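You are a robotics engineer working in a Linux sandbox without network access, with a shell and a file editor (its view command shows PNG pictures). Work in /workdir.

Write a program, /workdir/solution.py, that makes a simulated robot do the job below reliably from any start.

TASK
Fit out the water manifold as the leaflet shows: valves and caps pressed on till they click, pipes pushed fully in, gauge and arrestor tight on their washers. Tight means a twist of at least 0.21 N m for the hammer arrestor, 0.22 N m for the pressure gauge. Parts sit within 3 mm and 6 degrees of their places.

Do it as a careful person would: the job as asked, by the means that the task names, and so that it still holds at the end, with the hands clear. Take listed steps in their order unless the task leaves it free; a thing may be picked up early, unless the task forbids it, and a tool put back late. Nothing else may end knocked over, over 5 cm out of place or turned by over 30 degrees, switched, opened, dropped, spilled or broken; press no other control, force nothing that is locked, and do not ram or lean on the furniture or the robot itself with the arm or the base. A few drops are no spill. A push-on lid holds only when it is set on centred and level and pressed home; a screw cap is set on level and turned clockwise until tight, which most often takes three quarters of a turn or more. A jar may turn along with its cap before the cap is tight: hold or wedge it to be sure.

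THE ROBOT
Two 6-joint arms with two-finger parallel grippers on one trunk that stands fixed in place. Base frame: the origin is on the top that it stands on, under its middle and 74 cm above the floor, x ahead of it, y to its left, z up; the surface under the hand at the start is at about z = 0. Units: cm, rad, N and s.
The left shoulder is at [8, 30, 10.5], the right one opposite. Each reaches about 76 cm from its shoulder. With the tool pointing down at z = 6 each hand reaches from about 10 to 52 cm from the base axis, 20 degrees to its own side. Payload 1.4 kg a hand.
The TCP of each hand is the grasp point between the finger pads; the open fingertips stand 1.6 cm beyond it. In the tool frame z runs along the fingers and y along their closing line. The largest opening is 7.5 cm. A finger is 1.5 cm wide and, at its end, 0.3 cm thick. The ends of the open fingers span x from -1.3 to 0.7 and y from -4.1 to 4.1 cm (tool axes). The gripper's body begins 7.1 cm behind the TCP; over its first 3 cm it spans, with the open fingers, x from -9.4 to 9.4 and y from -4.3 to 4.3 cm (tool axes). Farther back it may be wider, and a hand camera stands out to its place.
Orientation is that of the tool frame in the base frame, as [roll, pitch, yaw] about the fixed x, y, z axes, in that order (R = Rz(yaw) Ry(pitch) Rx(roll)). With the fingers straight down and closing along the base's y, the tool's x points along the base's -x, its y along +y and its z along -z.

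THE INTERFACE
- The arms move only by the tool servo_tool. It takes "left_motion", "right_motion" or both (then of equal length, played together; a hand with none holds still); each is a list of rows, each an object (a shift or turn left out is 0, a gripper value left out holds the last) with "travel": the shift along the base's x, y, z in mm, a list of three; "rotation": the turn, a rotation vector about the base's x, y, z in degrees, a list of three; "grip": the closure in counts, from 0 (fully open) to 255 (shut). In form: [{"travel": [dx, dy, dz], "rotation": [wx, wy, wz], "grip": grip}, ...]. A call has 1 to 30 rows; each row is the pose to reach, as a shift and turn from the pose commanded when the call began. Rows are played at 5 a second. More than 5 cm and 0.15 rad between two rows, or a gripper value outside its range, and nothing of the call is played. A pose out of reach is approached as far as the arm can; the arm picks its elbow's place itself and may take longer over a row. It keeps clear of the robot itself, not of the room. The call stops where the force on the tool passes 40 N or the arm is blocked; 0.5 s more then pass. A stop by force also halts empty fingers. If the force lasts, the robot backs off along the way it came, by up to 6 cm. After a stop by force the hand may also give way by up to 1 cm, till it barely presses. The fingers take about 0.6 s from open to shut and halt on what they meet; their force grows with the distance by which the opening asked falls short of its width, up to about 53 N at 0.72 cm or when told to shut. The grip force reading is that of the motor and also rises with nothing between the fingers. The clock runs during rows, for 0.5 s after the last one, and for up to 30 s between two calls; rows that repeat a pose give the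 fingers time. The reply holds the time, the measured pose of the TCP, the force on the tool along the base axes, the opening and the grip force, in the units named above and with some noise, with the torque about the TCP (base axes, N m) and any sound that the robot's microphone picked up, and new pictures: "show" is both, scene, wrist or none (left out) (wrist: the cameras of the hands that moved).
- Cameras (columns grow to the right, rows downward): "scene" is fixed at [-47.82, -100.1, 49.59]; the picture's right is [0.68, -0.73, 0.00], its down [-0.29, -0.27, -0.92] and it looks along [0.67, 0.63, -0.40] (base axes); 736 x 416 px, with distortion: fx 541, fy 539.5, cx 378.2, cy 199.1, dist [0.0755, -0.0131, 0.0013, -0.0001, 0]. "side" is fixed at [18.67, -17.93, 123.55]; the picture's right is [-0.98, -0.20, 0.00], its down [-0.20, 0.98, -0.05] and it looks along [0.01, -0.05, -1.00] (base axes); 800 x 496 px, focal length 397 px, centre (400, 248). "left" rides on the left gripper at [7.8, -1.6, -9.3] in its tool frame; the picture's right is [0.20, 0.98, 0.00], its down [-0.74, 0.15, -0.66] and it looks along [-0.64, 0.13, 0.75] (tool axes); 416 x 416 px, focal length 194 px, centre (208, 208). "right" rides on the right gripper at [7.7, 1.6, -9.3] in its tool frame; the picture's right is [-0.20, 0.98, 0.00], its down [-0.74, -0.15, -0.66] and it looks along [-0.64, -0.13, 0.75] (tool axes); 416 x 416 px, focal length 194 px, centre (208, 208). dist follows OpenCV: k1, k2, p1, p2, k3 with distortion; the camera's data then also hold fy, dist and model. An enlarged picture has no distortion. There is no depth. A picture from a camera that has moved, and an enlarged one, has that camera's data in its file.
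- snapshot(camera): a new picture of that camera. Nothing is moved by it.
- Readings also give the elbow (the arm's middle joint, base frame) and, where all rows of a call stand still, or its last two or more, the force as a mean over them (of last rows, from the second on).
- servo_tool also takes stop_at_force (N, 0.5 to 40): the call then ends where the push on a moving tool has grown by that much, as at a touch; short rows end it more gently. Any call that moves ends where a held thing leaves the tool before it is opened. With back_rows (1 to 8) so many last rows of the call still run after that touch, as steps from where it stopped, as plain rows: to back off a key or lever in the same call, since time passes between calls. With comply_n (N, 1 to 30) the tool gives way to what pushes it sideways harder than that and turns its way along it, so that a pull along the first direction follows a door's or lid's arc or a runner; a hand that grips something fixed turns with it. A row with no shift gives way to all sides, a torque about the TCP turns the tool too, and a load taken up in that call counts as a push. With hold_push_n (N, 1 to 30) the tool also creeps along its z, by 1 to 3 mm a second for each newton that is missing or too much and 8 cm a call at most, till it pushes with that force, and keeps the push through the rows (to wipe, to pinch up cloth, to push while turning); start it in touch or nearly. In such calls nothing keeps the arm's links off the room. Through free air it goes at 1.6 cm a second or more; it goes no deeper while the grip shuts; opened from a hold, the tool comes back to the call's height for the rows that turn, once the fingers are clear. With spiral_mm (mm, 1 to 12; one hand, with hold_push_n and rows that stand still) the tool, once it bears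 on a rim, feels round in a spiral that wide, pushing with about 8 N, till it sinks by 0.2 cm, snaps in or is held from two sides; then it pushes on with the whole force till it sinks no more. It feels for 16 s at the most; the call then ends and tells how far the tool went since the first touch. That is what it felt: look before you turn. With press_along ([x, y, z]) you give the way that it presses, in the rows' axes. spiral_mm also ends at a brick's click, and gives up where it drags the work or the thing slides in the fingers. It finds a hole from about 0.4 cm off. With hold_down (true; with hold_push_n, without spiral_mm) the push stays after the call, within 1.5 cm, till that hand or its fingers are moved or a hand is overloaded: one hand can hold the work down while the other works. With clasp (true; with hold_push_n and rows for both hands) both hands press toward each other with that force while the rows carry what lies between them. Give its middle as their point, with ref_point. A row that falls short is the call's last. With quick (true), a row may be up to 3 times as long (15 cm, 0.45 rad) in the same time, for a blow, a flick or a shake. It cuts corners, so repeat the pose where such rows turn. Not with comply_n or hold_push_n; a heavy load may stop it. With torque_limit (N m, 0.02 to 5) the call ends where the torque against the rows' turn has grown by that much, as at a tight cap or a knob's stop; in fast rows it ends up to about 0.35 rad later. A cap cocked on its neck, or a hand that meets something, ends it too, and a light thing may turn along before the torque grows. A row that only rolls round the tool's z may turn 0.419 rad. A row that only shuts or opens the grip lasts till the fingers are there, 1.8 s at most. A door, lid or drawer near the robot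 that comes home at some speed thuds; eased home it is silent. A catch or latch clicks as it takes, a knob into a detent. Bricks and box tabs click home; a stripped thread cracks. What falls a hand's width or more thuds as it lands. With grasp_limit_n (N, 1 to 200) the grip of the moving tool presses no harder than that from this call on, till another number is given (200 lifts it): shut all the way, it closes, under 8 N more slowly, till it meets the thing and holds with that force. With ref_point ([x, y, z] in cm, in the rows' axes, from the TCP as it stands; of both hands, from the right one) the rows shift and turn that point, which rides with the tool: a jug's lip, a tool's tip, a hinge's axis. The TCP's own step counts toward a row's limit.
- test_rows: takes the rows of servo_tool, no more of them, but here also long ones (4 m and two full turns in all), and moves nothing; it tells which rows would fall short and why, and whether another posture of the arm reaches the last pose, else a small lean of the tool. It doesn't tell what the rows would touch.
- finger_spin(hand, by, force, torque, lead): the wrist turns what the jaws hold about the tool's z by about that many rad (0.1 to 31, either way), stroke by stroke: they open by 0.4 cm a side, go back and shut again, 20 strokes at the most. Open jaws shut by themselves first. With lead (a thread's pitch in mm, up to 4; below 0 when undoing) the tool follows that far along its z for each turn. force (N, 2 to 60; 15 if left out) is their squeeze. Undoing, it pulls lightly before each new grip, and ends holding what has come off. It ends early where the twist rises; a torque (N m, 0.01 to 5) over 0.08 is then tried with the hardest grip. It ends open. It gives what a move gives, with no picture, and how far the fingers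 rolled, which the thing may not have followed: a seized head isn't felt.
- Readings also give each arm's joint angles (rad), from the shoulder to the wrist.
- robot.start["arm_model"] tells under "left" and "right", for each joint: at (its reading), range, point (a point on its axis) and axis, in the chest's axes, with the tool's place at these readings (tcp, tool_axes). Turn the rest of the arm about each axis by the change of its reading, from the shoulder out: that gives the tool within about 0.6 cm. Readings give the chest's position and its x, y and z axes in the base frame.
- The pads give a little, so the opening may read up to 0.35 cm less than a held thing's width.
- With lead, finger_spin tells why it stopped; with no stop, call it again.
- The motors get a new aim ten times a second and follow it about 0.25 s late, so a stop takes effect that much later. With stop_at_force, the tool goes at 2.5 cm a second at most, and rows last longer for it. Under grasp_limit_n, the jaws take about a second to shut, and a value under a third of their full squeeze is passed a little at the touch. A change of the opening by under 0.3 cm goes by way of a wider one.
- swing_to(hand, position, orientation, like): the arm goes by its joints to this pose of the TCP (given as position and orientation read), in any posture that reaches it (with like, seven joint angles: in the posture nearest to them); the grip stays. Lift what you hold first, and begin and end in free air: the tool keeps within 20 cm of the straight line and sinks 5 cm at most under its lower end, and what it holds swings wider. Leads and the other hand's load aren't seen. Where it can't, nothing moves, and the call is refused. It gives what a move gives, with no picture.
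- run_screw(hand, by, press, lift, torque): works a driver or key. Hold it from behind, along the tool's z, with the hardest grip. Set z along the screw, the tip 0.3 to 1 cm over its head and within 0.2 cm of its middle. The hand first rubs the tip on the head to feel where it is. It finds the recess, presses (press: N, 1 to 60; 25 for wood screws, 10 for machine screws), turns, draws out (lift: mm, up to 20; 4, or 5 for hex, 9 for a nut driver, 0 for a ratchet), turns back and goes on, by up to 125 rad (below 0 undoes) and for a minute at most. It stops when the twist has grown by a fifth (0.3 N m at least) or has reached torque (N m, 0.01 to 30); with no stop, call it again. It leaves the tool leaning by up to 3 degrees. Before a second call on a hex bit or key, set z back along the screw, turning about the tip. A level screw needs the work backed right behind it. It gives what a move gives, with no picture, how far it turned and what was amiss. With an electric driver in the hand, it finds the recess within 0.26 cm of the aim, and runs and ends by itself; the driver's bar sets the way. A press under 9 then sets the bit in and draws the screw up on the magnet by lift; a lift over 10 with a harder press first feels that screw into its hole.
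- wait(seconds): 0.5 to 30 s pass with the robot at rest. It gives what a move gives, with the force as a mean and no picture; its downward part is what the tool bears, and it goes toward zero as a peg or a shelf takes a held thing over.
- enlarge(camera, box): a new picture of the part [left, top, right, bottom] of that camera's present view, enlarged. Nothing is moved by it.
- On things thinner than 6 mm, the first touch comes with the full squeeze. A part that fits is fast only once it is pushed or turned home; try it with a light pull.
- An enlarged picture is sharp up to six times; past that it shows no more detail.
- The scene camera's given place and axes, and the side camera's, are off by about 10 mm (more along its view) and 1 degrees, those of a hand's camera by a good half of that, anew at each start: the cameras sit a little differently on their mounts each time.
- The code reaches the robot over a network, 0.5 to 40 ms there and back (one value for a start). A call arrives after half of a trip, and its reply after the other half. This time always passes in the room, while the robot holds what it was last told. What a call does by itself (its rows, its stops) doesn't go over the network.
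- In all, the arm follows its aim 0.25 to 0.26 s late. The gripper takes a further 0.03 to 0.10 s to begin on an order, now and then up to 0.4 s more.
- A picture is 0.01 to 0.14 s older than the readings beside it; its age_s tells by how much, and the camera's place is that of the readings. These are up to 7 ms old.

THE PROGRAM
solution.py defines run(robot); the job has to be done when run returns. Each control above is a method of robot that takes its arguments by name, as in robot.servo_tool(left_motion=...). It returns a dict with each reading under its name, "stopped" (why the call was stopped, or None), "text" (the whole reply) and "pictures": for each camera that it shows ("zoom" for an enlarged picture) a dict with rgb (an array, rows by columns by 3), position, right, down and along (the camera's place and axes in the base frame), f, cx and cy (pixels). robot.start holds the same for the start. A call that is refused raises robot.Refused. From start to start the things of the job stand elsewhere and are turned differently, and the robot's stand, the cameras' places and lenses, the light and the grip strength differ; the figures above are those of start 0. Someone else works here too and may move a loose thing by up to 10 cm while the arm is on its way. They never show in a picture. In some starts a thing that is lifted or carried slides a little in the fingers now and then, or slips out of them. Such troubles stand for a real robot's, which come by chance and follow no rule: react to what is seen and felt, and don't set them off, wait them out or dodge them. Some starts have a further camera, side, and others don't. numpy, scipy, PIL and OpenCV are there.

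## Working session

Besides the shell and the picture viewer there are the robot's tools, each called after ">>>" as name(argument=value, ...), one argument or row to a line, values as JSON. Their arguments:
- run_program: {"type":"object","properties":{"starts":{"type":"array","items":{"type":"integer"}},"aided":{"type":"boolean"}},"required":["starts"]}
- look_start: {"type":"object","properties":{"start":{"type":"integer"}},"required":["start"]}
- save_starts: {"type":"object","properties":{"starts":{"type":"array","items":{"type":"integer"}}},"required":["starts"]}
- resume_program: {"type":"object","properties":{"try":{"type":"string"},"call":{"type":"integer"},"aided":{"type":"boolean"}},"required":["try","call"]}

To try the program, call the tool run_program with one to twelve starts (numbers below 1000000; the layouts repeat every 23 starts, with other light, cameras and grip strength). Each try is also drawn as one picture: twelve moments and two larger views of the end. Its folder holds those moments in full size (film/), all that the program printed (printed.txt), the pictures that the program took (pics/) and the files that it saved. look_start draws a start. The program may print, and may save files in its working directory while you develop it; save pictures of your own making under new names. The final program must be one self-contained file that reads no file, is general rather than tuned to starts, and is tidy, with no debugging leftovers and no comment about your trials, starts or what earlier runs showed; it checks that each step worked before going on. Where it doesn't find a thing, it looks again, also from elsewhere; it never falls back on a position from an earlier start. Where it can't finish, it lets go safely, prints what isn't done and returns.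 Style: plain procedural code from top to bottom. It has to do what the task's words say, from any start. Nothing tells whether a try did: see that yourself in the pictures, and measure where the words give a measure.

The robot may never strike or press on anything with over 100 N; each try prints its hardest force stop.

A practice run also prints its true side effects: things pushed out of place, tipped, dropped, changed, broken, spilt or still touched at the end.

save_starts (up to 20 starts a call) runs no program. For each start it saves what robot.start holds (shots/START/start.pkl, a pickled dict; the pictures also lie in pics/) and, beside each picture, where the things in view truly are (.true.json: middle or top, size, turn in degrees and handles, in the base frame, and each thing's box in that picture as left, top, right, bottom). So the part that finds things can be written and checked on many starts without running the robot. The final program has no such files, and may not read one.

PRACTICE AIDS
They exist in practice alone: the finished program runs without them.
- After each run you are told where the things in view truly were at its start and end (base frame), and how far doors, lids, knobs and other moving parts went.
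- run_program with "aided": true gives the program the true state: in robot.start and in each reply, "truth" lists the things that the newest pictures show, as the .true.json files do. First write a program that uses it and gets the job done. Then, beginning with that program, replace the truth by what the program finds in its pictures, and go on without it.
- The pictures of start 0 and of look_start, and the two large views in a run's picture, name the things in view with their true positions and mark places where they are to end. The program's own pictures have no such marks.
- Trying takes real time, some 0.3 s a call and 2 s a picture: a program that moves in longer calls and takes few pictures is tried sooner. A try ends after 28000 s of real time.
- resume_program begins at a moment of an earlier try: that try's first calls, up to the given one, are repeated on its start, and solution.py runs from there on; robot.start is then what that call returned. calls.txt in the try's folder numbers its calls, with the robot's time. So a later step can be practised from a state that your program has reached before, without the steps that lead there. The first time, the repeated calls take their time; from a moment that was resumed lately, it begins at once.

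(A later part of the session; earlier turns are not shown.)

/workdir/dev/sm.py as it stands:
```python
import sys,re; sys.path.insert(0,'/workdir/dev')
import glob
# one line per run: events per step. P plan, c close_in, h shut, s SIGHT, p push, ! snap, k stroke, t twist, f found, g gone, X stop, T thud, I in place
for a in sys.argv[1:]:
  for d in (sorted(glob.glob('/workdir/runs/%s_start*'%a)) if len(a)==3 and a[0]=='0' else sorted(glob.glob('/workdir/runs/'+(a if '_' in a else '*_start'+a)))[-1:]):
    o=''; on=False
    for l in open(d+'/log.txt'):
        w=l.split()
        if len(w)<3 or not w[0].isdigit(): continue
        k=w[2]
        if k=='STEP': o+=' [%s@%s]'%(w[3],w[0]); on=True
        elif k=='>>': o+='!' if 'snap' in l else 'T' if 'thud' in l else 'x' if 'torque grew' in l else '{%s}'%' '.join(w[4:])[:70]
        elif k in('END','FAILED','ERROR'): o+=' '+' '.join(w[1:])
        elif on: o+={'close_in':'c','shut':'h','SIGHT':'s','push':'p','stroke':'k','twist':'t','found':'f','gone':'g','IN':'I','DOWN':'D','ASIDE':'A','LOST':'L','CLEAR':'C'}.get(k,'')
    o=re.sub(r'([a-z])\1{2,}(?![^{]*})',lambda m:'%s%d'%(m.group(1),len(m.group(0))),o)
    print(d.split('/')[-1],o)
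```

>>> run_program(
  starts=[69,72,74,78,60,61,62,65,66,67,68,50],
)

```text
start 69: the program ran to its end; ended at 1357 s after 1830 calls; force stops 0; side effects: none; picture: runs/031_start69/film.png
truly, at the start (base frame, cm): red tee handle middle [29.2, 21.0, 0.9], turned -97.0 degrees; red pipe middle [19.7, 12.0, 0.8], turned -87.0 degrees; red tee handle middle [28.5, 11.2, 0.9], turned -37.0 degrees; red pipe middle [8.3, -10.9, 0.8], turned -60.0 degrees; blue tee handle middle [41.9, -16.8, 0.9], turned -123.0 degrees; blue pipe middle [19.5, 4.5, 1.8], turned -90.0 degrees; blue tee handle middle [41.4, -30.0, 0.9], turned -10.0 degrees; blue pipe middle [19.1, -7.0, 0.8], turned -87.0 degrees; fiber washer middle [16.0, -68.4, 1.8], turned -90.0 degrees; fiber washer middle [16.0, -74.6, 1.8], turned -90.0 degrees; stop valve middle [35.2, -43.5, 3.4], turned -163.0 degrees; stop valve middle [-4.3, -66.5, 3.4], turned 164.0 degrees; stop valve middle [38.5, -51.7, 3.4], turned 56.0 degrees; stop valve middle [15.2, -83.2, 3.4], turned -80.0 degrees; blanking cap middle [27.7, -62.8, 1.4], turned -153.0 degrees; blanking cap middle [23.7, -68.7, 1.4], turned -177.0 degrees
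truly, at the end (base frame, cm): red tee handle middle [25.0, -31.1, 11.9], turned -90.0 degrees; red pipe middle [19.1, -31.1, 9.0], turned 104.0 degrees; red tee handle middle [25.0, -20.3, 11.9], turned -90.0 degrees; red pipe middle [19.0, -20.3, 9.0], turned -91.0 degrees; blue tee handle middle [25.0, -38.9, 11.9], turned -90.0 degrees; blue pipe middle [19.1, -38.9, 9.0], turned -91.0 degrees; blue tee handle middle [25.0, -44.3, 11.9], turned -90.0 degrees; blue pipe middle [19.1, -44.3, 9.0], turned -91.0 degrees; fiber washer middle [24.9, -56.5, 5.6], turned 45.0 degrees; stop valve middle [23.8, -20.3, 8.8], turned -90.0 degrees; stop valve middle [23.8, -31.1, 8.8], turned -90.0 degrees; stop valve middle [23.8, -38.9, 8.8], turned -90.0 degrees; stop valve middle [23.8, -44.3, 8.8], turned -90.0 degrees; blanking cap middle [25.0, -49.7, 6.8], turned -17.0 degrees; blanking cap middle [25.0, -25.7, 6.8], turned -42.0 degrees; hammer arrestor middle [25.0, -13.5, 10.3], turned -123.0 degrees

start 72: the program ran to its end; ended at 1708 s after 2308 calls; force stops 0; side effects: none; picture: runs/031_start72/film.png
truly, at the start (base frame, cm): red tee handle middle [37.7, -14.8, 0.9], turned 174.0 degrees; red pipe middle [32.5, 18.3, 0.8], turned -92.0 degrees; red tee handle middle [50.1, -30.1, 0.9], turned 39.0 degrees; red pipe middle [24.5, 5.5, 1.8], turned -90.0 degrees; blue tee handle middle [16.2, -20.1, 0.9], turned -95.0 degrees; blue pipe middle [35.1, 4.1, 0.8], turned -91.0 degrees; blue tee handle middle [22.9, -23.3, 0.9], turned -157.0 degrees; blue pipe middle [25.7, -3.0, 0.8], turned 102.0 degrees; fiber washer middle [21.0, -63.6, 1.8], turned -93.0 degrees; fiber washer middle [20.7, -69.5, 1.8], turned -93.0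 degrees; stop valve middle [31.5, -60.8, 3.4], turned 168.0 degrees; stop valve middle [22.0, -46.2, 3.4], turned 122.0 degrees; stop valve middle [14.8, -64.4, 3.4], turned 30.0 degrees; stop valve middle [37.9, -71.5, 3.4], turned -138.0 degrees; blanking cap middle [37.4, -36.1, 1.4], turned -149.0 degrees; blanking cap middle [49.6, -59.6, 1.4], turned -123.0 degrees
truly, at the end (base frame, cm): red tee handle middle [30.0, -15.3, 11.9], turned 90.0 degrees; red pipe middle [24.1, -26.1, 9.0], turned -92.0 degrees; red tee handle middle [30.0, -26.1, 11.9], turned 90.0 degrees; red pipe middle [24.0, -15.3, 9.0], turned -91.0 degrees; blue tee handle middle [16.2, -20.1, 0.9], turned -95.0 degrees; blue pipe middle [24.1, -33.9, 9.0], turned -90.0 degrees; blue tee handle middle [30.0, -33.9, 11.9], turned 90.0 degrees; blue pipe middle [24.1, -39.3, 9.0], turned 88.0 degrees; fiber washer middle [30.0, -8.5, 5.6], turned 42.0 degrees; stop valve middle [28.8, -15.3, 8.8], turned -90.0 degrees; stop valve middle [28.8, -26.1, 8.8], turned -90.0 degrees; stop valve middle [28.8, -33.9, 8.8], turned -90.0 degrees; stop valve middle [28.8, -39.3, 8.8], turned -90.0 degrees; blanking cap middle [30.0, -20.7, 6.8], turned -105.0 degrees; blanking cap middle [30.0, -44.7, 6.8], turned 43.0 degrees; hammer arrestor middle [30.0, -8.5, 10.3], turned -119.0 degrees
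Not fitted: blue handle

start 74: the program ran to its end; ended at 1474 s after 1789 calls; force stops 0; side effects: none; picture: runs/031_start74/film.png
truly, at the start (base frame, cm): red tee handle middle [40.4, -16.7, 0.9], turned -77.0 degrees; red pipe middle [30.5, 12.9, 0.8], turned -66.0 degrees; red tee handle middle [17.6, -12.5, 0.9], turned 78.0 degrees; red pipe middle [9.0, -9.7, 0.8], turned -87.0 degrees; blue tee handle middle [16.2, 19.1, 0.9], turned -32.0 degrees; blue pipe middle [9.1, 6.9, 0.8], turned -81.0 degrees; blue tee handle middle [40.5, 9.2, 0.9], turned 116.0 degrees; blue pipe middle [19.5, -3.5, 1.8], turned -90.0 degrees; fiber washer middle [16.0, -68.4, 1.8], turned -90.0 degrees; fiber washer middle [16.0, -74.6, 1.8], turned -90.0 degrees; stop valve middle [50.7, -69.0, 3.4], turned 45.0 degrees; stop valve middle [24.7, -74.2, 3.4], turned -104.0 degrees; stop valve middle [13.5, -56.4, 3.4], turned -56.0 degrees; stop valve middle [44.8, -55.9, 3.4], turned 87.0 degrees; blanking cap middle [18.0, -35.4, 1.4], turned -54.0 degrees; blanking cap middle [33.6, -27.6, 1.4], turned 0.0 degrees
truly, at the end (base frame, cm): red tee handle middle [25.0, -20.3, 11.9], turned -90.0 degrees; red pipe middle [19.1, -20.3, 9.0], turned -91.0 degrees; red tee handle middle [25.0, -31.1, 11.9], turned 90.0 degrees; red pipe middle [19.1, -31.0, 9.0], turned -96.0 degrees; blue tee handle middle [25.0, -38.9, 11.9], turned -90.0 degrees; blue pipe middle [19.0, -44.3, 9.0], turned 91.0 degrees; blue tee handle middle [25.0, -44.3, 11.9], turned 90.0 degrees; blue pipe middle [19.0, -38.9, 9.0], turned -91.0 degrees; fiber washer middle [25.0, -13.5, 5.6], turned 74.0 degrees; stop valve middle [23.8, -44.3, 8.8], turned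 -90.0 degrees; stop valve middle [23.8, -31.1, 8.8], turned -90.0 degrees; stop valve middle [23.8, -20.3, 8.8], turned -90.0 degrees; stop valve middle [23.8, -38.9, 8.8], turned -90.0 degrees; blanking cap middle [25.0, -49.7, 6.8], turned -52.0 degrees; blanking cap middle [25.0, -25.7, 6.8], turned 15.0 degrees; hammer arrestor middle [25.0, -13.5, 10.3], turned 147.0 degrees

start 78: the program ran to its end; ended at 698 s after 941 calls; force stops 0; side effects: wm washer1 on the floor; picture: runs/031_start78/film.png
truly, at the start (base frame, cm): red tee handle middle [26.5, 3.6, 0.9], turned 159.0 degrees; red pipe middle [19.5, 9.4, 0.8], turned -30.0 degrees; red tee handle middle [26.6, 14.9, 0.9], turned 60.0 degrees; red pipe middle [13.4, 0.0, 1.8], turned -45.0 degrees; blue tee handle middle [39.5, -8.4, 0.9], turned -154.0 degrees; blue pipe middle [10.6, 2.8, 1.8], turned -45.0 degrees; blue tee handle middle [30.1, 19.5, 0.9], turned -68.0 degrees; blue pipe middle [8.2, -12.8, 0.8], turned -27.0 degrees; fiber washer middle [59.7, -51.2, 1.8], turned -45.0 degrees; fiber washer middle [64.4, -55.9, 1.7], turned -45.0 degrees; stop valve middle [43.7, -36.4, 3.4], turned -175.0 degrees; stop valve middle [56.9, -45.8, 3.4], turned 150.0 degrees; stop valve middle [46.2, -11.5, 3.4], turned 59.0 degrees; stop valve middle [57.4, -20.4, 3.4], turned -157.0 degrees; blanking cap middle [42.2, -48.5, 1.4], turned -87.0 degrees; blanking cap middle [64.9, -47.4, 1.4], turned -40.0 degrees
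truly, at the end (base frame, cm): red tee handle middle [26.5, 3.6, 0.9], turned 159.0 degrees; red pipe middle [19.5, 9.4, 0.8], turned -30.0 degrees; red tee handle middle [26.6, 14.9, 0.9], turned 60.0 degrees; red pipe middle [13.4, 0.0, 1.8], turned -45.0 degrees; blue tee handle middle [39.5, -8.4, 0.9], turned -154.0 degrees; blue pipe middle [10.6, 2.8, 1.8], turned -45.0 degrees; blue tee handle middle [30.1, 19.5, 0.9], turned -68.0 degrees; blue pipe middle [8.2, -12.8, 0.8], turned -27.0 degrees; fiber washer middle [27.2, -6.0, 5.7], turned -30.0 degrees; stop valve middle [43.7, -36.4, 3.4], turned -175.0 degrees; stop valve middle [12.2, 13.4, 3.4], turned -90.0 degrees; stop valve middle [46.2, -11.5, 3.4], turned 59.0 degrees; stop valve middle [57.4, -20.4, 3.4], turned -157.0 degrees; blanking cap middle [42.2, -48.5, 1.4], turned -87.0 degrees; blanking cap middle [64.9, -47.4, 1.4], turned -40.0 degrees; hammer arrestor middle [19.9, -9.2, 4.4], turned 14.0 degrees
Not fitted: washer, arrestor, gauge, cap, cap, valve, valve, valve, valve, red pipe, red pipe, blue pipe, blue pipe, red handle, red handle, blue handle, blue handle

start 60: the program ran to its end; ended at 1485 s after 1846 calls; force stops 0; side effects: none; picture: runs/031_start60/film.png
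truly, at the start (base frame, cm): red tee handle middle [36.6, 2.9, 0.9], turned -167.0 degrees; red pipe middle [33.5, 16.7, 0.8], turned -117.0 degrees; red tee handle middle [10.9, 20.0, 0.9], turned 93.0 degrees; red pipe middle [20.6, -2.6, 0.8], turned -100.0 degrees; blue tee handle middle [11.1, 12.3, 0.9], turned 126.0 degrees; blue pipe middle [24.5, 9.5, 1.8], turned -90.0 degrees; blue tee handle middle [41.8, -14.2, 0.9], turned 179.0 degrees; blue pipe middle [15.9, -7.8, 0.8], turned -77.0 degrees; fiber washer middle [21.0, -63.4, 1.8], turned -90.0 degrees; fiber washer middle [21.0, -69.6, 1.8], turned -90.0 degrees; stop valve middle [18.1, -36.0, 3.4], turned -91.0 degrees; stop valve middle [11.6, -50.5, 3.4], turned -82.0 degrees; stop valve middle [33.2, -77.8, 3.4], turned 95.0 degrees; stop valve middle [39.5, -62.8, 3.4], turned -138.0 degrees; blanking cap middle [14.5, -44.3, 1.4], turned -66.0 degrees; blanking cap middle [38.9, -56.2, 1.4], turned -30.0 degrees
truly, at the end (base frame, cm): red tee handle middle [30.0, -15.3, 11.9], turned 90.0 degrees; red pipe middle [24.1, -26.1, 9.0], turned -92.0 degrees; red tee handle middle [10.9, 20.0, 0.9], turned 93.0 degrees; red pipe middle [24.1, -15.3, 9.0], turned -91.0 degrees; blue tee handle middle [14.9, 0.2, 0.9], turned 90.0 degrees; blue pipe middle [24.1, -39.3, 9.0], turned -90.0 degrees; blue tee handle middle [41.8, -14.2, 0.9], turned 179.0 degrees; blue pipe middle [24.0, -33.9, 9.0], turned -90.0 degrees; fiber washer middle [30.0, -51.4, 5.6], turned 15.0 degrees; fiber washer middle [30.0, -8.5, 5.6], turned 89.0 degrees; stop valve middle [28.8, -33.9, 8.8], turned -90.0 degrees; stop valve middle [28.8, -15.3, 8.8], turned -90.0 degrees; stop valve middle [28.8, -39.3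, 8.8], turned -90.0 degrees; stop valve middle [28.8, -26.1, 8.8], turned -90.0 degrees; blanking cap middle [30.0, -20.7, 6.8], turned -21.0 degrees; blanking cap middle [30.0, -44.7, 6.8], turned -15.0 degrees
Not fitted: red handle, blue handle, blue handle

start 61: the program ran to its end; ended at 1653 s after 2044 calls; force stops 0; side effects: none; picture: runs/031_start61/film.png
truly, at the start (base frame, cm): red tee handle middle [51.0, -4.3, 0.9], turned -135.0 degrees; red pipe middle [11.3, 3.1, 0.8], turned -79.0 degrees; red tee handle middle [40.0, -1.2, 0.9], turned 45.0 degrees; red pipe middle [10.8, -2.7, 0.8], turned -83.0 degrees; blue tee handle middle [44.7, 19.9, 0.9], turned 140.0 degrees; blue pipe middle [24.5, 9.5, 1.8], turned -90.0 degrees; blue tee handle middle [34.8, 17.2, 0.9], turned -46.0 degrees; blue pipe middle [27.3, -2.7, 0.8], turned -72.0 degrees; fiber washer middle [21.0, -63.4, 1.8], turned -90.0 degrees; fiber washer middle [21.0, -69.6, 1.8], turned -90.0 degrees; stop valve middle [48.5, -74.4, 3.4], turned 43.0 degrees; stop valve middle [28.7, -56.8, 3.4], turned -94.0 degrees; stop valve middle [45.5, -65.4, 3.4], turned -111.0 degrees; stop valve middle [21.8, -48.4, 3.4], turned -113.0 degrees; blanking cap middle [45.4, -50.8, 1.4], turned -147.0 degrees; blanking cap middle [36.1, -25.2, 1.4], turned -160.0 degrees
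truly, at the end (base frame, cm): red tee handle middle [30.0, -26.1, 11.9], turned -89.0 degrees; red pipe middle [24.1, -15.3, 9.0], turned 91.0 degrees; red tee handle middle [30.0, -15.3, 11.9], turned 90.0 degrees; red pipe middle [24.0, -26.1, 9.0], turned -91.0 degrees; blue tee handle middle [30.0, -39.3, 11.9], turned -90.0 degrees; blue pipe middle [24.0, -33.9, 9.0], turned -90.0 degrees; blue tee handle middle [30.0, -33.9, 11.9], turned -90.0 degrees; blue pipe middle [24.1, -39.3, 9.0], turned -90.0 degrees; stop valve middle [28.8, -33.9, 8.8], turned -90.0 degrees; stop valve middle [28.8, -15.3, 8.8], turned -90.0 degrees; stop valve middle [28.8, -39.3, 8.8], turned -90.0 degrees; stop valve middle [28.8, -26.1, 8.8], turned -90.0 degrees; blanking cap middle [30.0, -20.7, 6.8], turned -26.0 degrees; blanking cap middle [30.0, -44.7, 6.8], turned -130.0 degrees; hammer arrestor middle [30.0, -8.5, 10.3], turned 96.0 degrees; pressure gauge middle [30.0, -51.5, 8.1], turned 33.0 degrees

start 62: the program ran to its end; ended at 1944 s after 1314 calls; force stops 0; side effects: none; picture: runs/031_start62/film.png
truly, at the start (base frame, cm): red tee handle middle [38.7, 14.4, 0.9], turned -31.0 degrees; red pipe middle [24.0, 7.8, 0.8], turned -21.0 degrees; red tee handle middle [24.9, 23.2, 0.9], turned 113.0 degrees; red pipe middle [11.8, -13.0, 0.8], turned -51.0 degrees; blue tee handle middle [38.2, 5.6, 0.9], turned -138.0 degrees; blue pipe middle [10.6, 2.8, 1.8], turned -45.0 degrees; blue tee handle middle [46.0, 16.0, 0.9], turned 172.0 degrees; blue pipe middle [24.7, 0.0, 0.8], turned -39.0 degrees; fiber washer middle [59.7, -51.2, 1.8], turned -45.0 degrees; fiber washer middle [64.2, -55.3, 1.8], turned -43.0 degrees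; stop valve middle [77.6, -55.1, 3.4], turned -137.0 degrees; stop valve middle [53.3, -47.9, 3.4], turned 42.0 degrees; stop valve middle [36.6, -45.5, 3.4], turned -119.0 degrees; stop valve middle [74.5, -40.6, 3.4], turned 2.0 degrees; blanking cap middle [58.5, -24.1, 1.4], turned -122.0 degrees; blanking cap middle [69.4, -27.4, 1.4], turned 137.0 degrees
truly, at the end (base frame, cm): red tee handle middle [32.0, -10.8, 11.9], turned -45.0 degrees; red pipe middle [27.8, -15.0, 9.0], turned -45.0 degrees; red tee handle middle [39.6, -18.5, 11.9], turned 135.0 degrees; red pipe middle [35.3, -22.5, 9.0], turned -48.0 degrees; blue tee handle middle [45.2, -24.0, 11.9], turned -45.0 degrees; blue pipe middle [41.0, -28.1, 9.0], turned 136.0 degrees; blue tee handle middle [49.0, -27.7, 11.9], turned 135.0 degrees; blue pipe middle [44.8, -32.0, 9.0], turned 136.0 degrees; fiber washer middle [57.7, -36.4, 5.6], turned -42.0 degrees; stop valve middle [48.2, -28.6, 8.8], turned -45.0 degrees; stop valve middle [38.8, -19.3, 8.8], turned -47.0 degrees; stop valve middle [31.2, -11.7, 8.8], turned -45.0 degrees; stop valve middle [44.3, -24.8, 8.8], turned -45.0 degrees; blanking cap middle [35.9, -14.6, 6.8], turned 72.0 degrees; blanking cap middle [52.8, -31.6, 6.8], turned 141.0 degrees; hammer arrestor middle [27.2, -6.0, 10.3], turned 21.0 degrees

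start 65: the program ran to its end; ended at 591 s after 663 calls; force stops 0; side effects: none; picture: runs/031_start65/film.png
truly, at the start (base frame, cm): red tee handle middle [15.5, 14.0, 0.9], turned 57.0 degrees; red pipe middle [21.3, 9.1, 0.8], turned -53.0 degrees; red tee handle middle [27.0, -16.4, 0.9], turned 117.0 degrees; red pipe middle [13.4, 0.0, 1.8], turned -45.0 degrees; blue tee handle middle [21.0, -12.6, 0.9], turned 1.0 degrees; blue pipe middle [10.6, 2.8, 1.8], turned -45.0 degrees; blue tee handle middle [45.2, 3.4, 0.9], turned 100.0 degrees; blue pipe middle [24.1, 3.2, 0.8], turned -27.0 degrees; fiber washer middle [59.7, -51.2, 1.8], turned -45.0 degrees; fiber washer middle [64.1, -55.6, 1.8], turned -45.0 degrees; stop valve middle [76.8, -37.1, 3.4], turned 178.0 degrees; stop valve middle [34.8, -32.0, 3.4], turned -164.0 degrees; stop valve middle [60.3, -59.9, 3.4], turned -144.0 degrees; stop valve middle [53.8, -19.0, 3.4], turned 104.0 degrees; blanking cap middle [38.7, -4.5, 1.4], turned -48.0 degrees; blanking cap middle [48.7, -54.5, 1.4], turned 103.0 degrees
truly, at the end (base frame, cm): red tee handle middle [15.5, 14.0, 0.9], turned 57.0 degrees; red pipe middle [21.3, 9.1, 0.8], turned -53.0 degrees; red tee handle middle [27.0, -16.4, 0.9], turned 117.0 degrees; red pipe middle [13.4, 0.0, 1.8], turned -45.0 degrees; blue tee handle middle [21.0, -12.6, 0.9], turned 1.0 degrees; blue pipe middle [10.6, 2.8, 1.8], turned -45.0 degrees; blue tee handle middle [45.2, 3.4, 0.9], turned 100.0 degrees; blue pipe middle [24.1, 3.2, 0.8], turned -27.0 degrees; fiber washer middle [27.2, -6.1, 5.7], turned 20.0 degrees; fiber washer middle [73.4, -39.0, 0.3], turned 160.0 degrees; stop valve middle [76.8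, -37.1, 3.4], turned 178.0 degrees; stop valve middle [34.8, -32.0, 3.4], turned -164.0 degrees; stop valve middle [60.3, -60.2, 3.4], turned -136.0 degrees; stop valve middle [53.8, -19.0, 3.4], turned 104.0 degrees; blanking cap middle [38.7, -4.5, 1.4], turned -48.0 degrees; blanking cap middle [48.7, -54.5, 1.4], turned 103.0 degrees
Not fitted: washer, arrestor, gauge, cap, cap, valve, valve, valve, valve, red pipe, red pipe, blue pipe, blue pipe, red handle, red handle, blue handle, blue handle

start 66: the program ran to its end; ended at 1695 s after 1568 calls; force stops 0; side effects: none; picture: runs/031_start66/film.png
truly, at the start (base frame, cm): red tee handle middle [35.6, 33.8, 0.9], turned -17.0 degrees; red pipe middle [24.9, 48.0, 0.8], turned -118.0 degrees; red tee handle middle [46.0, 32.4, 0.9], turned 53.0 degrees; red pipe middle [24.5, 35.5, 1.8], turned -90.0 degrees; blue tee handle middle [16.1, 24.3, 0.9], turned 32.0 degrees; blue pipe middle [24.5, 39.5, 1.8], turned -90.0 degrees; blue tee handle middle [41.4, 41.1, 0.9], turned -109.0 degrees; blue pipe middle [33.7, 27.1, 0.8], turned -103.0 degrees; fiber washer middle [21.0, -33.4, 1.8], turned -90.0 degrees; fiber washer middle [21.0, -39.6, 1.8], turned -90.0 degrees; stop valve middle [38.7, -7.2, 3.4], turned -145.0 degrees; stop valve middle [34.7, -28.7, 3.4], turned 13.0 degrees; stop valve middle [31.5, -45.5, 3.4], turned 42.0 degrees; stop valve middle [40.8, -24.2, 3.4], turned 154.0 degrees; blanking cap middle [45.2, 8.6, 1.4], turned 63.0 degrees; blanking cap middle [39.6, -37.1, 1.4], turned 122.0 degrees
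truly, at the end (base frame, cm): red tee handle middle [30.0, 3.9, 11.9], turned -90.0 degrees; red pipe middle [24.1, 14.7, 9.0], turned -90.0 degrees; red tee handle middle [30.0, 14.7, 11.9], turned 90.0 degrees; red pipe middle [24.1, 3.9, 9.0], turned 91.0 degrees; blue tee handle middle [30.0, -9.3, 11.9], turned -90.0 degrees; blue pipe middle [24.1, -3.9, 9.0], turned -90.0 degrees; blue tee handle middle [30.0, -3.9, 11.9], turned -90.0 degrees; blue pipe middle [24.1, -9.3, 9.0], turned 90.0 degrees; fiber washer middle [30.0, 21.5, 5.6], turned 44.0 degrees; stop valve middle [28.8, 14.7, 8.8], turned -90.0 degrees; stop valve middle [28.8, -9.3, 8.8], turned -90.0 degrees; stop valve middle [28.8, -3.9, 8.8], turned -90.0 degrees; stop valve middle [28.8, 3.9, 8.8], turned -90.0 degrees; blanking cap middle [30.0, 9.3, 6.8], turned 124.0 degrees; blanking cap middle [30.0, -14.7, 6.8], turned 168.0 degrees; hammer arrestor middle [30.0, 21.5, 10.3], turned -78.0 degrees

start 67: the program ran to its end; ended at 1452 s after 1639 calls; force stops 0; side effects: none; picture: runs/031_start67/film.png
truly, at the start (base frame, cm): red tee handle middle [38.4, -6.5, 0.9], turned -16.0 degrees; red pipe middle [38.0, 1.1, 0.8], turned -114.0 degrees; red tee handle middle [23.1, -13.9, 0.9], turned 126.0 degrees; red pipe middle [24.5, 0.5, 1.8], turned -90.0 degrees; blue tee handle middle [17.0, -11.2, 0.9], turned 138.0 degrees; blue pipe middle [24.5, 4.5, 1.8], turned -90.0 degrees; blue tee handle middle [25.0, 13.7, 0.9], turned 142.0 degrees; blue pipe middle [23.9, -8.7, 0.8], turned 90.0 degrees; fiber washer middle [21.0, -68.4, 1.8], turned -90.0 degrees; fiber washer middle [21.0, -74.6, 1.8], turned -90.0 degrees; stop valve middle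 [8.6, -68.4, 3.4], turned -160.0 degrees; stop valve middle [22.5, -46.2, 3.4], turned -157.0 degrees; stop valve middle [24.6, -58.0, 3.4], turned 92.0 degrees; stop valve middle [41.3, -57.0, 3.4], turned -136.0 degrees; blanking cap middle [17.0, -63.1, 1.4], turned -15.0 degrees; blanking cap middle [39.1, -77.8, 1.4], turned -11.0 degrees
truly, at the end (base frame, cm): red tee handle middle [30.0, -20.3, 11.9], turned -90.0 degrees; red pipe middle [24.1, -31.1, 9.0], turned -91.0 degrees; red tee handle middle [30.0, -31.1, 11.9], turned -90.0 degrees; red pipe middle [24.0, -20.3, 9.0], turned -90.0 degrees; blue tee handle middle [30.0, -38.9, 11.9], turned -90.0 degrees; blue pipe middle [24.1, -38.9, 9.0], turned -90.0 degrees; blue tee handle middle [30.0, -44.3, 11.9], turned 90.0 degrees; blue pipe middle [24.1, -44.3, 9.0], turned 91.0 degrees; fiber washer middle [30.0, -13.5, 5.6], turned -46.0 degrees; fiber washer middle [30.0, -56.5, 5.6], turned 119.0 degrees; stop valve middle [28.8, -20.3, 8.8], turned -90.0 degrees; stop valve middle [28.8, -38.9, 8.8], turned -90.0 degrees; stop valve middle [28.8, -44.3, 8.8], turned -90.0 degrees; stop valve middle [28.8, -31.1, 8.8], turned -90.0 degrees; blanking cap middle [30.0, -25.7, 6.8], turned 75.0 degrees; blanking cap middle [30.0, -49.7, 6.8], turned -11.0 degrees

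start 68: the program ran to its end; ended at 1407 s after 1548 calls; force stops 0; side effects: none; picture: runs/031_start68/film.png
truly, at the start (base frame, cm): red tee handle middle [10.8, -2.3, 0.9], turned -102.0 degrees; red pipe middle [14.0, 6.3, 0.8], turned -63.0 degrees; red tee handle middle [27.2, 23.2, 0.9], turned 50.0 degrees; red pipe middle [25.6, 5.4, 1.8], turned -90.0 degrees; blue tee handle middle [22.3, -6.8, 0.9], turned 173.0 degrees; blue pipe middle [36.7, 6.4, 0.8], turned -124.0 degrees; blue tee handle middle [13.3, -7.5, 0.9], turned 12.0 degrees; blue pipe middle [34.7, -1.8, 0.8], turned -82.0 degrees; fiber washer middle [21.0, -63.4, 1.8], turned -90.0 degrees; fiber washer middle [21.0, -69.6, 1.8], turned -90.0 degrees; stop valve middle [28.2, -72.9, 3.4], turned -55.0 degrees; stop valve middle [43.4, -57.8, 3.4], turned -50.0 degrees; stop valve middle [7.1, -51.4, 3.4], turned 52.0 degrees; stop valve middle [38.4, -46.2, 3.4], turned 113.0 degrees; blanking cap middle [26.9, -59.0, 1.4], turned 170.0 degrees; blanking cap middle [63.9, -56.8, 1.4], turned 58.0 degrees
truly, at the end (base frame, cm): red tee handle middle [30.0, -15.3, 11.9], turned 90.0 degrees; red pipe middle [24.1, -26.1, 9.0], turned -90.0 degrees; red tee handle middle [30.0, -26.1, 11.9], turned -89.0 degrees; red pipe middle [24.1, -15.3, 9.0], turned -91.0 degrees; blue tee handle middle [30.0, -39.3, 11.9], turned 90.0 degrees; blue pipe middle [24.0, -33.9, 9.0], turned 90.0 degrees; blue tee handle middle [30.0, -33.9, 11.9], turned -90.0 degrees; blue pipe middle [24.1, -39.3, 9.0], turned -90.0 degrees; fiber washer middle [30.0, -8.5, 5.6], turned -15.0 degrees; fiber washer middle [30.0, -51.5, 5.6], turned 31.0 degrees; stop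 valve middle [28.8, -33.9, 8.8], turned -90.0 degrees; stop valve middle [28.8, -15.3, 8.8], turned -90.0 degrees; stop valve middle [28.8, -39.3, 8.8], turned -90.0 degrees; stop valve middle [28.8, -26.1, 8.8], turned -90.0 degrees; blanking cap middle [30.0, -20.7, 6.8], turned -100.0 degrees; blanking cap middle [30.0, -44.7, 6.8], turned 118.0 degrees

start 50: the program ran to its end; ended at 1593 s after 1746 calls; force stops 0; side effects: none; picture: runs/031_start50/film.png
truly, at the start (base frame, cm): red tee handle middle [33.3, 23.2, 0.9], turned 168.0 degrees; red pipe middle [11.7, 10.8, 0.8], turned -84.0 degrees; red tee handle middle [40.2, -24.4, 0.9], turned 71.0 degrees; red pipe middle [12.9, 5.0, 0.8], turned -82.0 degrees; blue tee handle middle [16.0, -13.3, 0.9], turned -77.0 degrees; blue pipe middle [34.4, 10.9, 0.8], turned -109.0 degrees; blue tee handle middle [6.0, -14.5, 0.9], turned 95.0 degrees; blue pipe middle [19.3, -5.1, 0.8], turned -102.0 degrees; fiber washer middle [21.0, -63.4, 1.8], turned -90.0 degrees; fiber washer middle [21.0, -69.6, 1.8], turned -90.0 degrees; stop valve middle [54.9, -61.3, 3.4], turned -147.0 degrees; stop valve middle [3.1, -62.7, 3.4], turned 136.0 degrees; stop valve middle [23.4, -42.2, 3.4], turned 48.0 degrees; stop valve middle [38.3, -77.7, 3.4], turned 42.0 degrees; blanking cap middle [18.7, -24.9, 1.4], turned -82.0 degrees; blanking cap middle [0.5, -47.8, 1.4], turned -81.0 degrees
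truly, at the end (base frame, cm): red tee handle middle [30.0, -26.1, 11.9], turned 91.0 degrees; red pipe middle [24.1, -15.3, 9.0], turned 90.0 degrees; red tee handle middle [30.0, -15.3, 11.9], turned 90.0 degrees; red pipe middle [24.0, -26.1, 9.0], turned -91.0 degrees; blue tee handle middle [30.0, -39.3, 11.9], turned 89.0 degrees; blue pipe middle [24.0, -33.9, 9.0], turned 90.0 degrees; blue tee handle middle [30.0, -33.9, 11.9], turned 90.0 degrees; blue pipe middle [24.1, -39.3, 9.0], turned -90.0 degrees; fiber washer middle [30.0, -51.5, 5.6], turned -75.0 degrees; stop valve middle [28.8, -39.3, 8.8], turned -90.0 degrees; stop valve middle [28.8, -15.3, 8.8], turned -90.0 degrees; stop valve middle [28.8, -26.1, 8.8], turned -90.0 degrees; stop valve middle [28.8, -33.9, 8.8], turned -90.0 degrees; blanking cap middle [30.0, -20.7, 6.8], turned -53.0 degrees; blanking cap middle [30.0, -44.7, 6.8], turned 9.0 degrees; hammer arrestor middle [30.0, -8.5, 10.3], turned -82.0 degrees
```

```bash
cd /workdir && python dev/sm.py 031 | sed -E 's/( [0-9.]+ ERROR travel)+/ E/g; s/hand out of reach, approached as far as the arm can: row [0-9]+ \(row [0-9]*/OOR/g' | cut -c1-900
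```

```text
031_start50  [0@223]chs3ppsI [1@259]chssp3sI [2@295]cchssk6xkttI [3@358]chssk6xkttI [4@438]chssp!psI [5@505]f [5@793]chssp!psI [6@838]chssp!psI [7@869]chD [7@894]chssp!psI [8@925]cchD [8@952]cchssp!psI [9@984]cchD [9@1007]chsADf [9@1066]chD [9@1108]chssp!psI [10@1139]chspsp3sI [11@1304]chspspsp3sI [12@1391]chspspsp5sI [13@1522]chspspspsp3sI [14@1591]chssp5sI [15@1625]chssp5sI [16@1661]cchssp5sI [17@1707]chssp5sI 1593.3 END 199.587
031_start60  [0@208]cchssp3sI [1@251]chssp3sI [2@324]chs3k4xktk4xkttkxkt3kxkttxkttI [3@421]chssk6xkt3I [4@505]chssp!psI [5@564]chs3p!psI [6@603]chssp!psI [7@631]chD [7@662]ch [7@680]cchf [7@709]chssp!psI [8@737]chD [8@765]CcchD [8@831]chssp!psI [9@884]chssp!psI [10@912]chspspspsp3sI [11@1060]chspsp3sI [12@1143]chspsp3sI [13@1254]chspsp3sI [14@1296]cchs3p5sI [15@1342]f [15@1446] Ef [15@1493]CchD [15@1585]f3 [15@1802] 1485.2 END 205.533
031_start61  [0@235]chssp3sI [1@317]chssp3sI [2@350]chssk7xkt7xkt3I [3@449]Cchf [3@488]chssk6xkttI [4@557]chssp!psI [5@605]chssp!psI [6@638]chD [6@669]chss!psI [7@721]c3hD [7@747] [7@758] [7@767]f [7@783]chssp!psI [8@812]chD [8@840]chssp!psI [9@871]chf [9@889]chs3p!psI [10@922]chspsp3sI [11@1122] E [11@1257]chD [11@1419]chspsp3sI [12@1561]cchspsp3sI [13@1668]chD [13@1794]chspspsp3sI [14@1835]chssp5sI [15@1869]chssp5sI [16@1907]chssp5sI [17@1946]chD [17@1986]chssp5sI 1653.2 END 245.14
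031_start62  [0@169]cch [0@199]chssp3sI [1@229]c3hssppsppsppsI [2@278]chssk5xkt3kxkt3I [3@347]chs3kxktkkxkt3k4xkt3kxkttkkxkt3kkxkttI [4@474]chssp!psI [5@505]chssp!psI [6@540]chss!psI [7@570]chD [7@594]chL{stopped in row 1 (right hand): the held thing left the tool; the comma}f [7@612]chf [7@635]chD [7@657]chss!psI [8@694]cchD [8@727]chss!psI [9@777]c3hD [9@806]chs3!psI [10@839]chspspsp3sI [11@932]chspspsp3sI [12@989]chspsp3sI [13@1035]chspsp3sI [14@1069]chs4p5sI [15@1114]chs3p5sI [16@1171]chs4p5sI [17@1214]chD [17@1256]chs3p5sI 1943.8 END 247.997
031_start65  [0@234]ch [0@271]cch [0@303]chgf [0@337]chs3p3sI [1@396]chssppsppsppsIf4 [1@456]f [1@466]ff [1@644] 590.6 END 305.425
031_start66  [0@183]chD [0@313]chssp4sI [1@377]chssp3sI [2@541]chssk6xkt3I [3@625]cchs3kxkt4k16xktI [4@791]chssp!psI [5@826]chssp!psI [6@860]chssp!psI [7@899]ch{stopped in row 6 (right hand): the held thing left the tool; the comma}f [7@924]chss!psI [8@950]chD [8@974]chss!psI [9@1015]chss!psI [10@1047]cchspsp3sI [11@1155]chspsp3sI [12@1205]chspsp3sI [13@1289]chspsp3sI [14@1345]cchssp5sI [15@1380]chssp6sI [16@1411]chssp4sI [17@1439]cchD [17@1486]chssp5sI 1694.3 END 252.915
031_start67  [0@305]chssp3sI [1@400]chssp3sI [2@432]chssk6xkt4ktxkttI [3@539]chssk5xkt3kxkt3xktI [4@606]chssp!psI [5@649]chs3p!psI [6@682]chssp!psI [7@734]chss!psI [8@810]fch EA ED [8@836]chs3p!psI [9@867]chssp!psI [10@897]chspspspspsp5sI [11@1025]chspsp3sI [12@1174]chspsp3sI [13@1254]chspspspsp3sI [14@1305]chssp5sI [15@1399]CchD [15@1471]chD [15@1501]chssp5sI [16@1541]chssp5sI [17@1602]chssp5sI 1451.5 END 223.434
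031_start68  E [0@231]chssp3sI [1@301]gchssp3sI [2@334]chssk6xkttI [3@416]f [3@435]chssk6xkttxktxkttI [4@528]chssp!psI [5@564]chD [5@606]chssp!psI [6@650]chss!psI [7@705]chD [7@726]chssp!psI [8@761]chD [8@784]fch [8@805]chss!psI [9@835]ch{stopped in row 6 (right hand): the held thing left the tool; the comma}f [9@872]chD [9@899]chss!psI [10@928]CchD [10@1043]chspspspsp3sI [11@1092]chspsp3sI [12@1161]chspsp4sI [13@1266]chspsp3sI [14@1311]chssp5sI [15@1375]chD [15@1405]chssp5sI [16@1448]chssp5sI [17@1501]chs3p5sI 1407.3 END 171.24
031_start69  E [0@248]chssp3sI [1@449]chssp3sI [2@484]chssk6xkttI [3@618]chssk5xkt3kxkttI [4@698]chssp!psI [5@759]chssp!psI [6@787]chssp!psI [7@950]chssp!psI [8@984]chD [8@1006]chssp!psI [9@1040]cchD [9@1069]chssp!psI [10@1102]chspspsp3sI [11@1298]chspspsp3sI [12@1440]chspsp4sI [13@1600]chspspsp3sI [14@1679]chssp5sI [15@1711]chD [15@1734]chssp5sI [16@1765]chssp5sI [17@1794]chssp5sI 1357.0 END 200.449
031_start72  [0@187]chssp3sI [1@245]chssp3sI [2@274]chssk6xkttI [3@359]cchssk5xkt3kxkt3I [4@428]CchD [4@519]chssp!psI [5@552]chssp!psI [6@582]chssp!psI [7@634]chssp!psI [8@663]chD [8@690]chssp!psI [9@719]chD [9@741]f [9@753]chssp!psI [10@782]chspspspsp3sI [11@951]C{left OOR}{left OOR} E{left OOR} [11@1119]{left OOR}cchspspspsp3sI [12@1241]chspsp3sI [13@1416]chspspspspspspspspspspspspsAD [13@1539]chspspspsp3sI [14@1666]CchD [14@1702]chssp5sI [15@1842]chssp6sI [16@1933]chssp5sI [17@1969]f [17@2012]c{left OOR} [17@2048]c{left OOR} [17@2090]f Ef4 [17@2276] 1707.4 END 283.936
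031_start74  [0@217]chssp3sI [1@352]chssp3sI [2@384]chssk6xkt3I [3@493]chssk6xkttI [4@553]chssp!psI [5@665]chD [5@699]chssp!psI [6@726]chssp!psI [7@918]chssp!psI [8@952]chD [8@973]chss!psI [9@998]cchD [9@1020]chssp!psI [10@1047]chspspspsp3sI [11@1246]chspspspsp3sI [12@1328]chspsp3sI [13@1465]ch EAD [13@1535]chspspspsp3sI [14@1581]chs3p5sI [15@1622]chssp4{right OOR}psI [16@1676]cchssp5sI [17@1746]chs3p5sI 1473.7 END 239.439
031_start78  E [0@283]CcchD [0@328]cchssp3sI [1@559]gf [1@571]ff [1@719]c3h [1@759]c4Th [1@923] 697.5 END 189.292
```

```bash
cd /workdir && ls && wc -l src/*.py && ls runs | tail -20 && df -h . | tail -1
```

```text
dev
old
pics
runs
shots
solution.py
src
start0
v
    71 src/10_base.py
   108 src/20_models.py
   120 src/30_vision.py
    78 src/35_colour.py
   316 src/40_arm.py
    75 src/50_look.py
   195 src/60_plan.py
   203 src/65_grasp.py
   157 src/68_recognise.py
   113 src/75_survey.py
   209 src/78_handle.py
   186 src/80_mount.py
   197 src/90_job.py
  2028 total
029_start27
029_start30
029_start34
029_start40
030_start46
030_start49
030_start55
030_start64
031_start50
031_start60
031_start61
031_start62
031_start65
031_start66
031_start67
031_start68
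031_start69
031_start72
031_start74
031_start78
/dev/vda        252G   13G   69G  16% /
```

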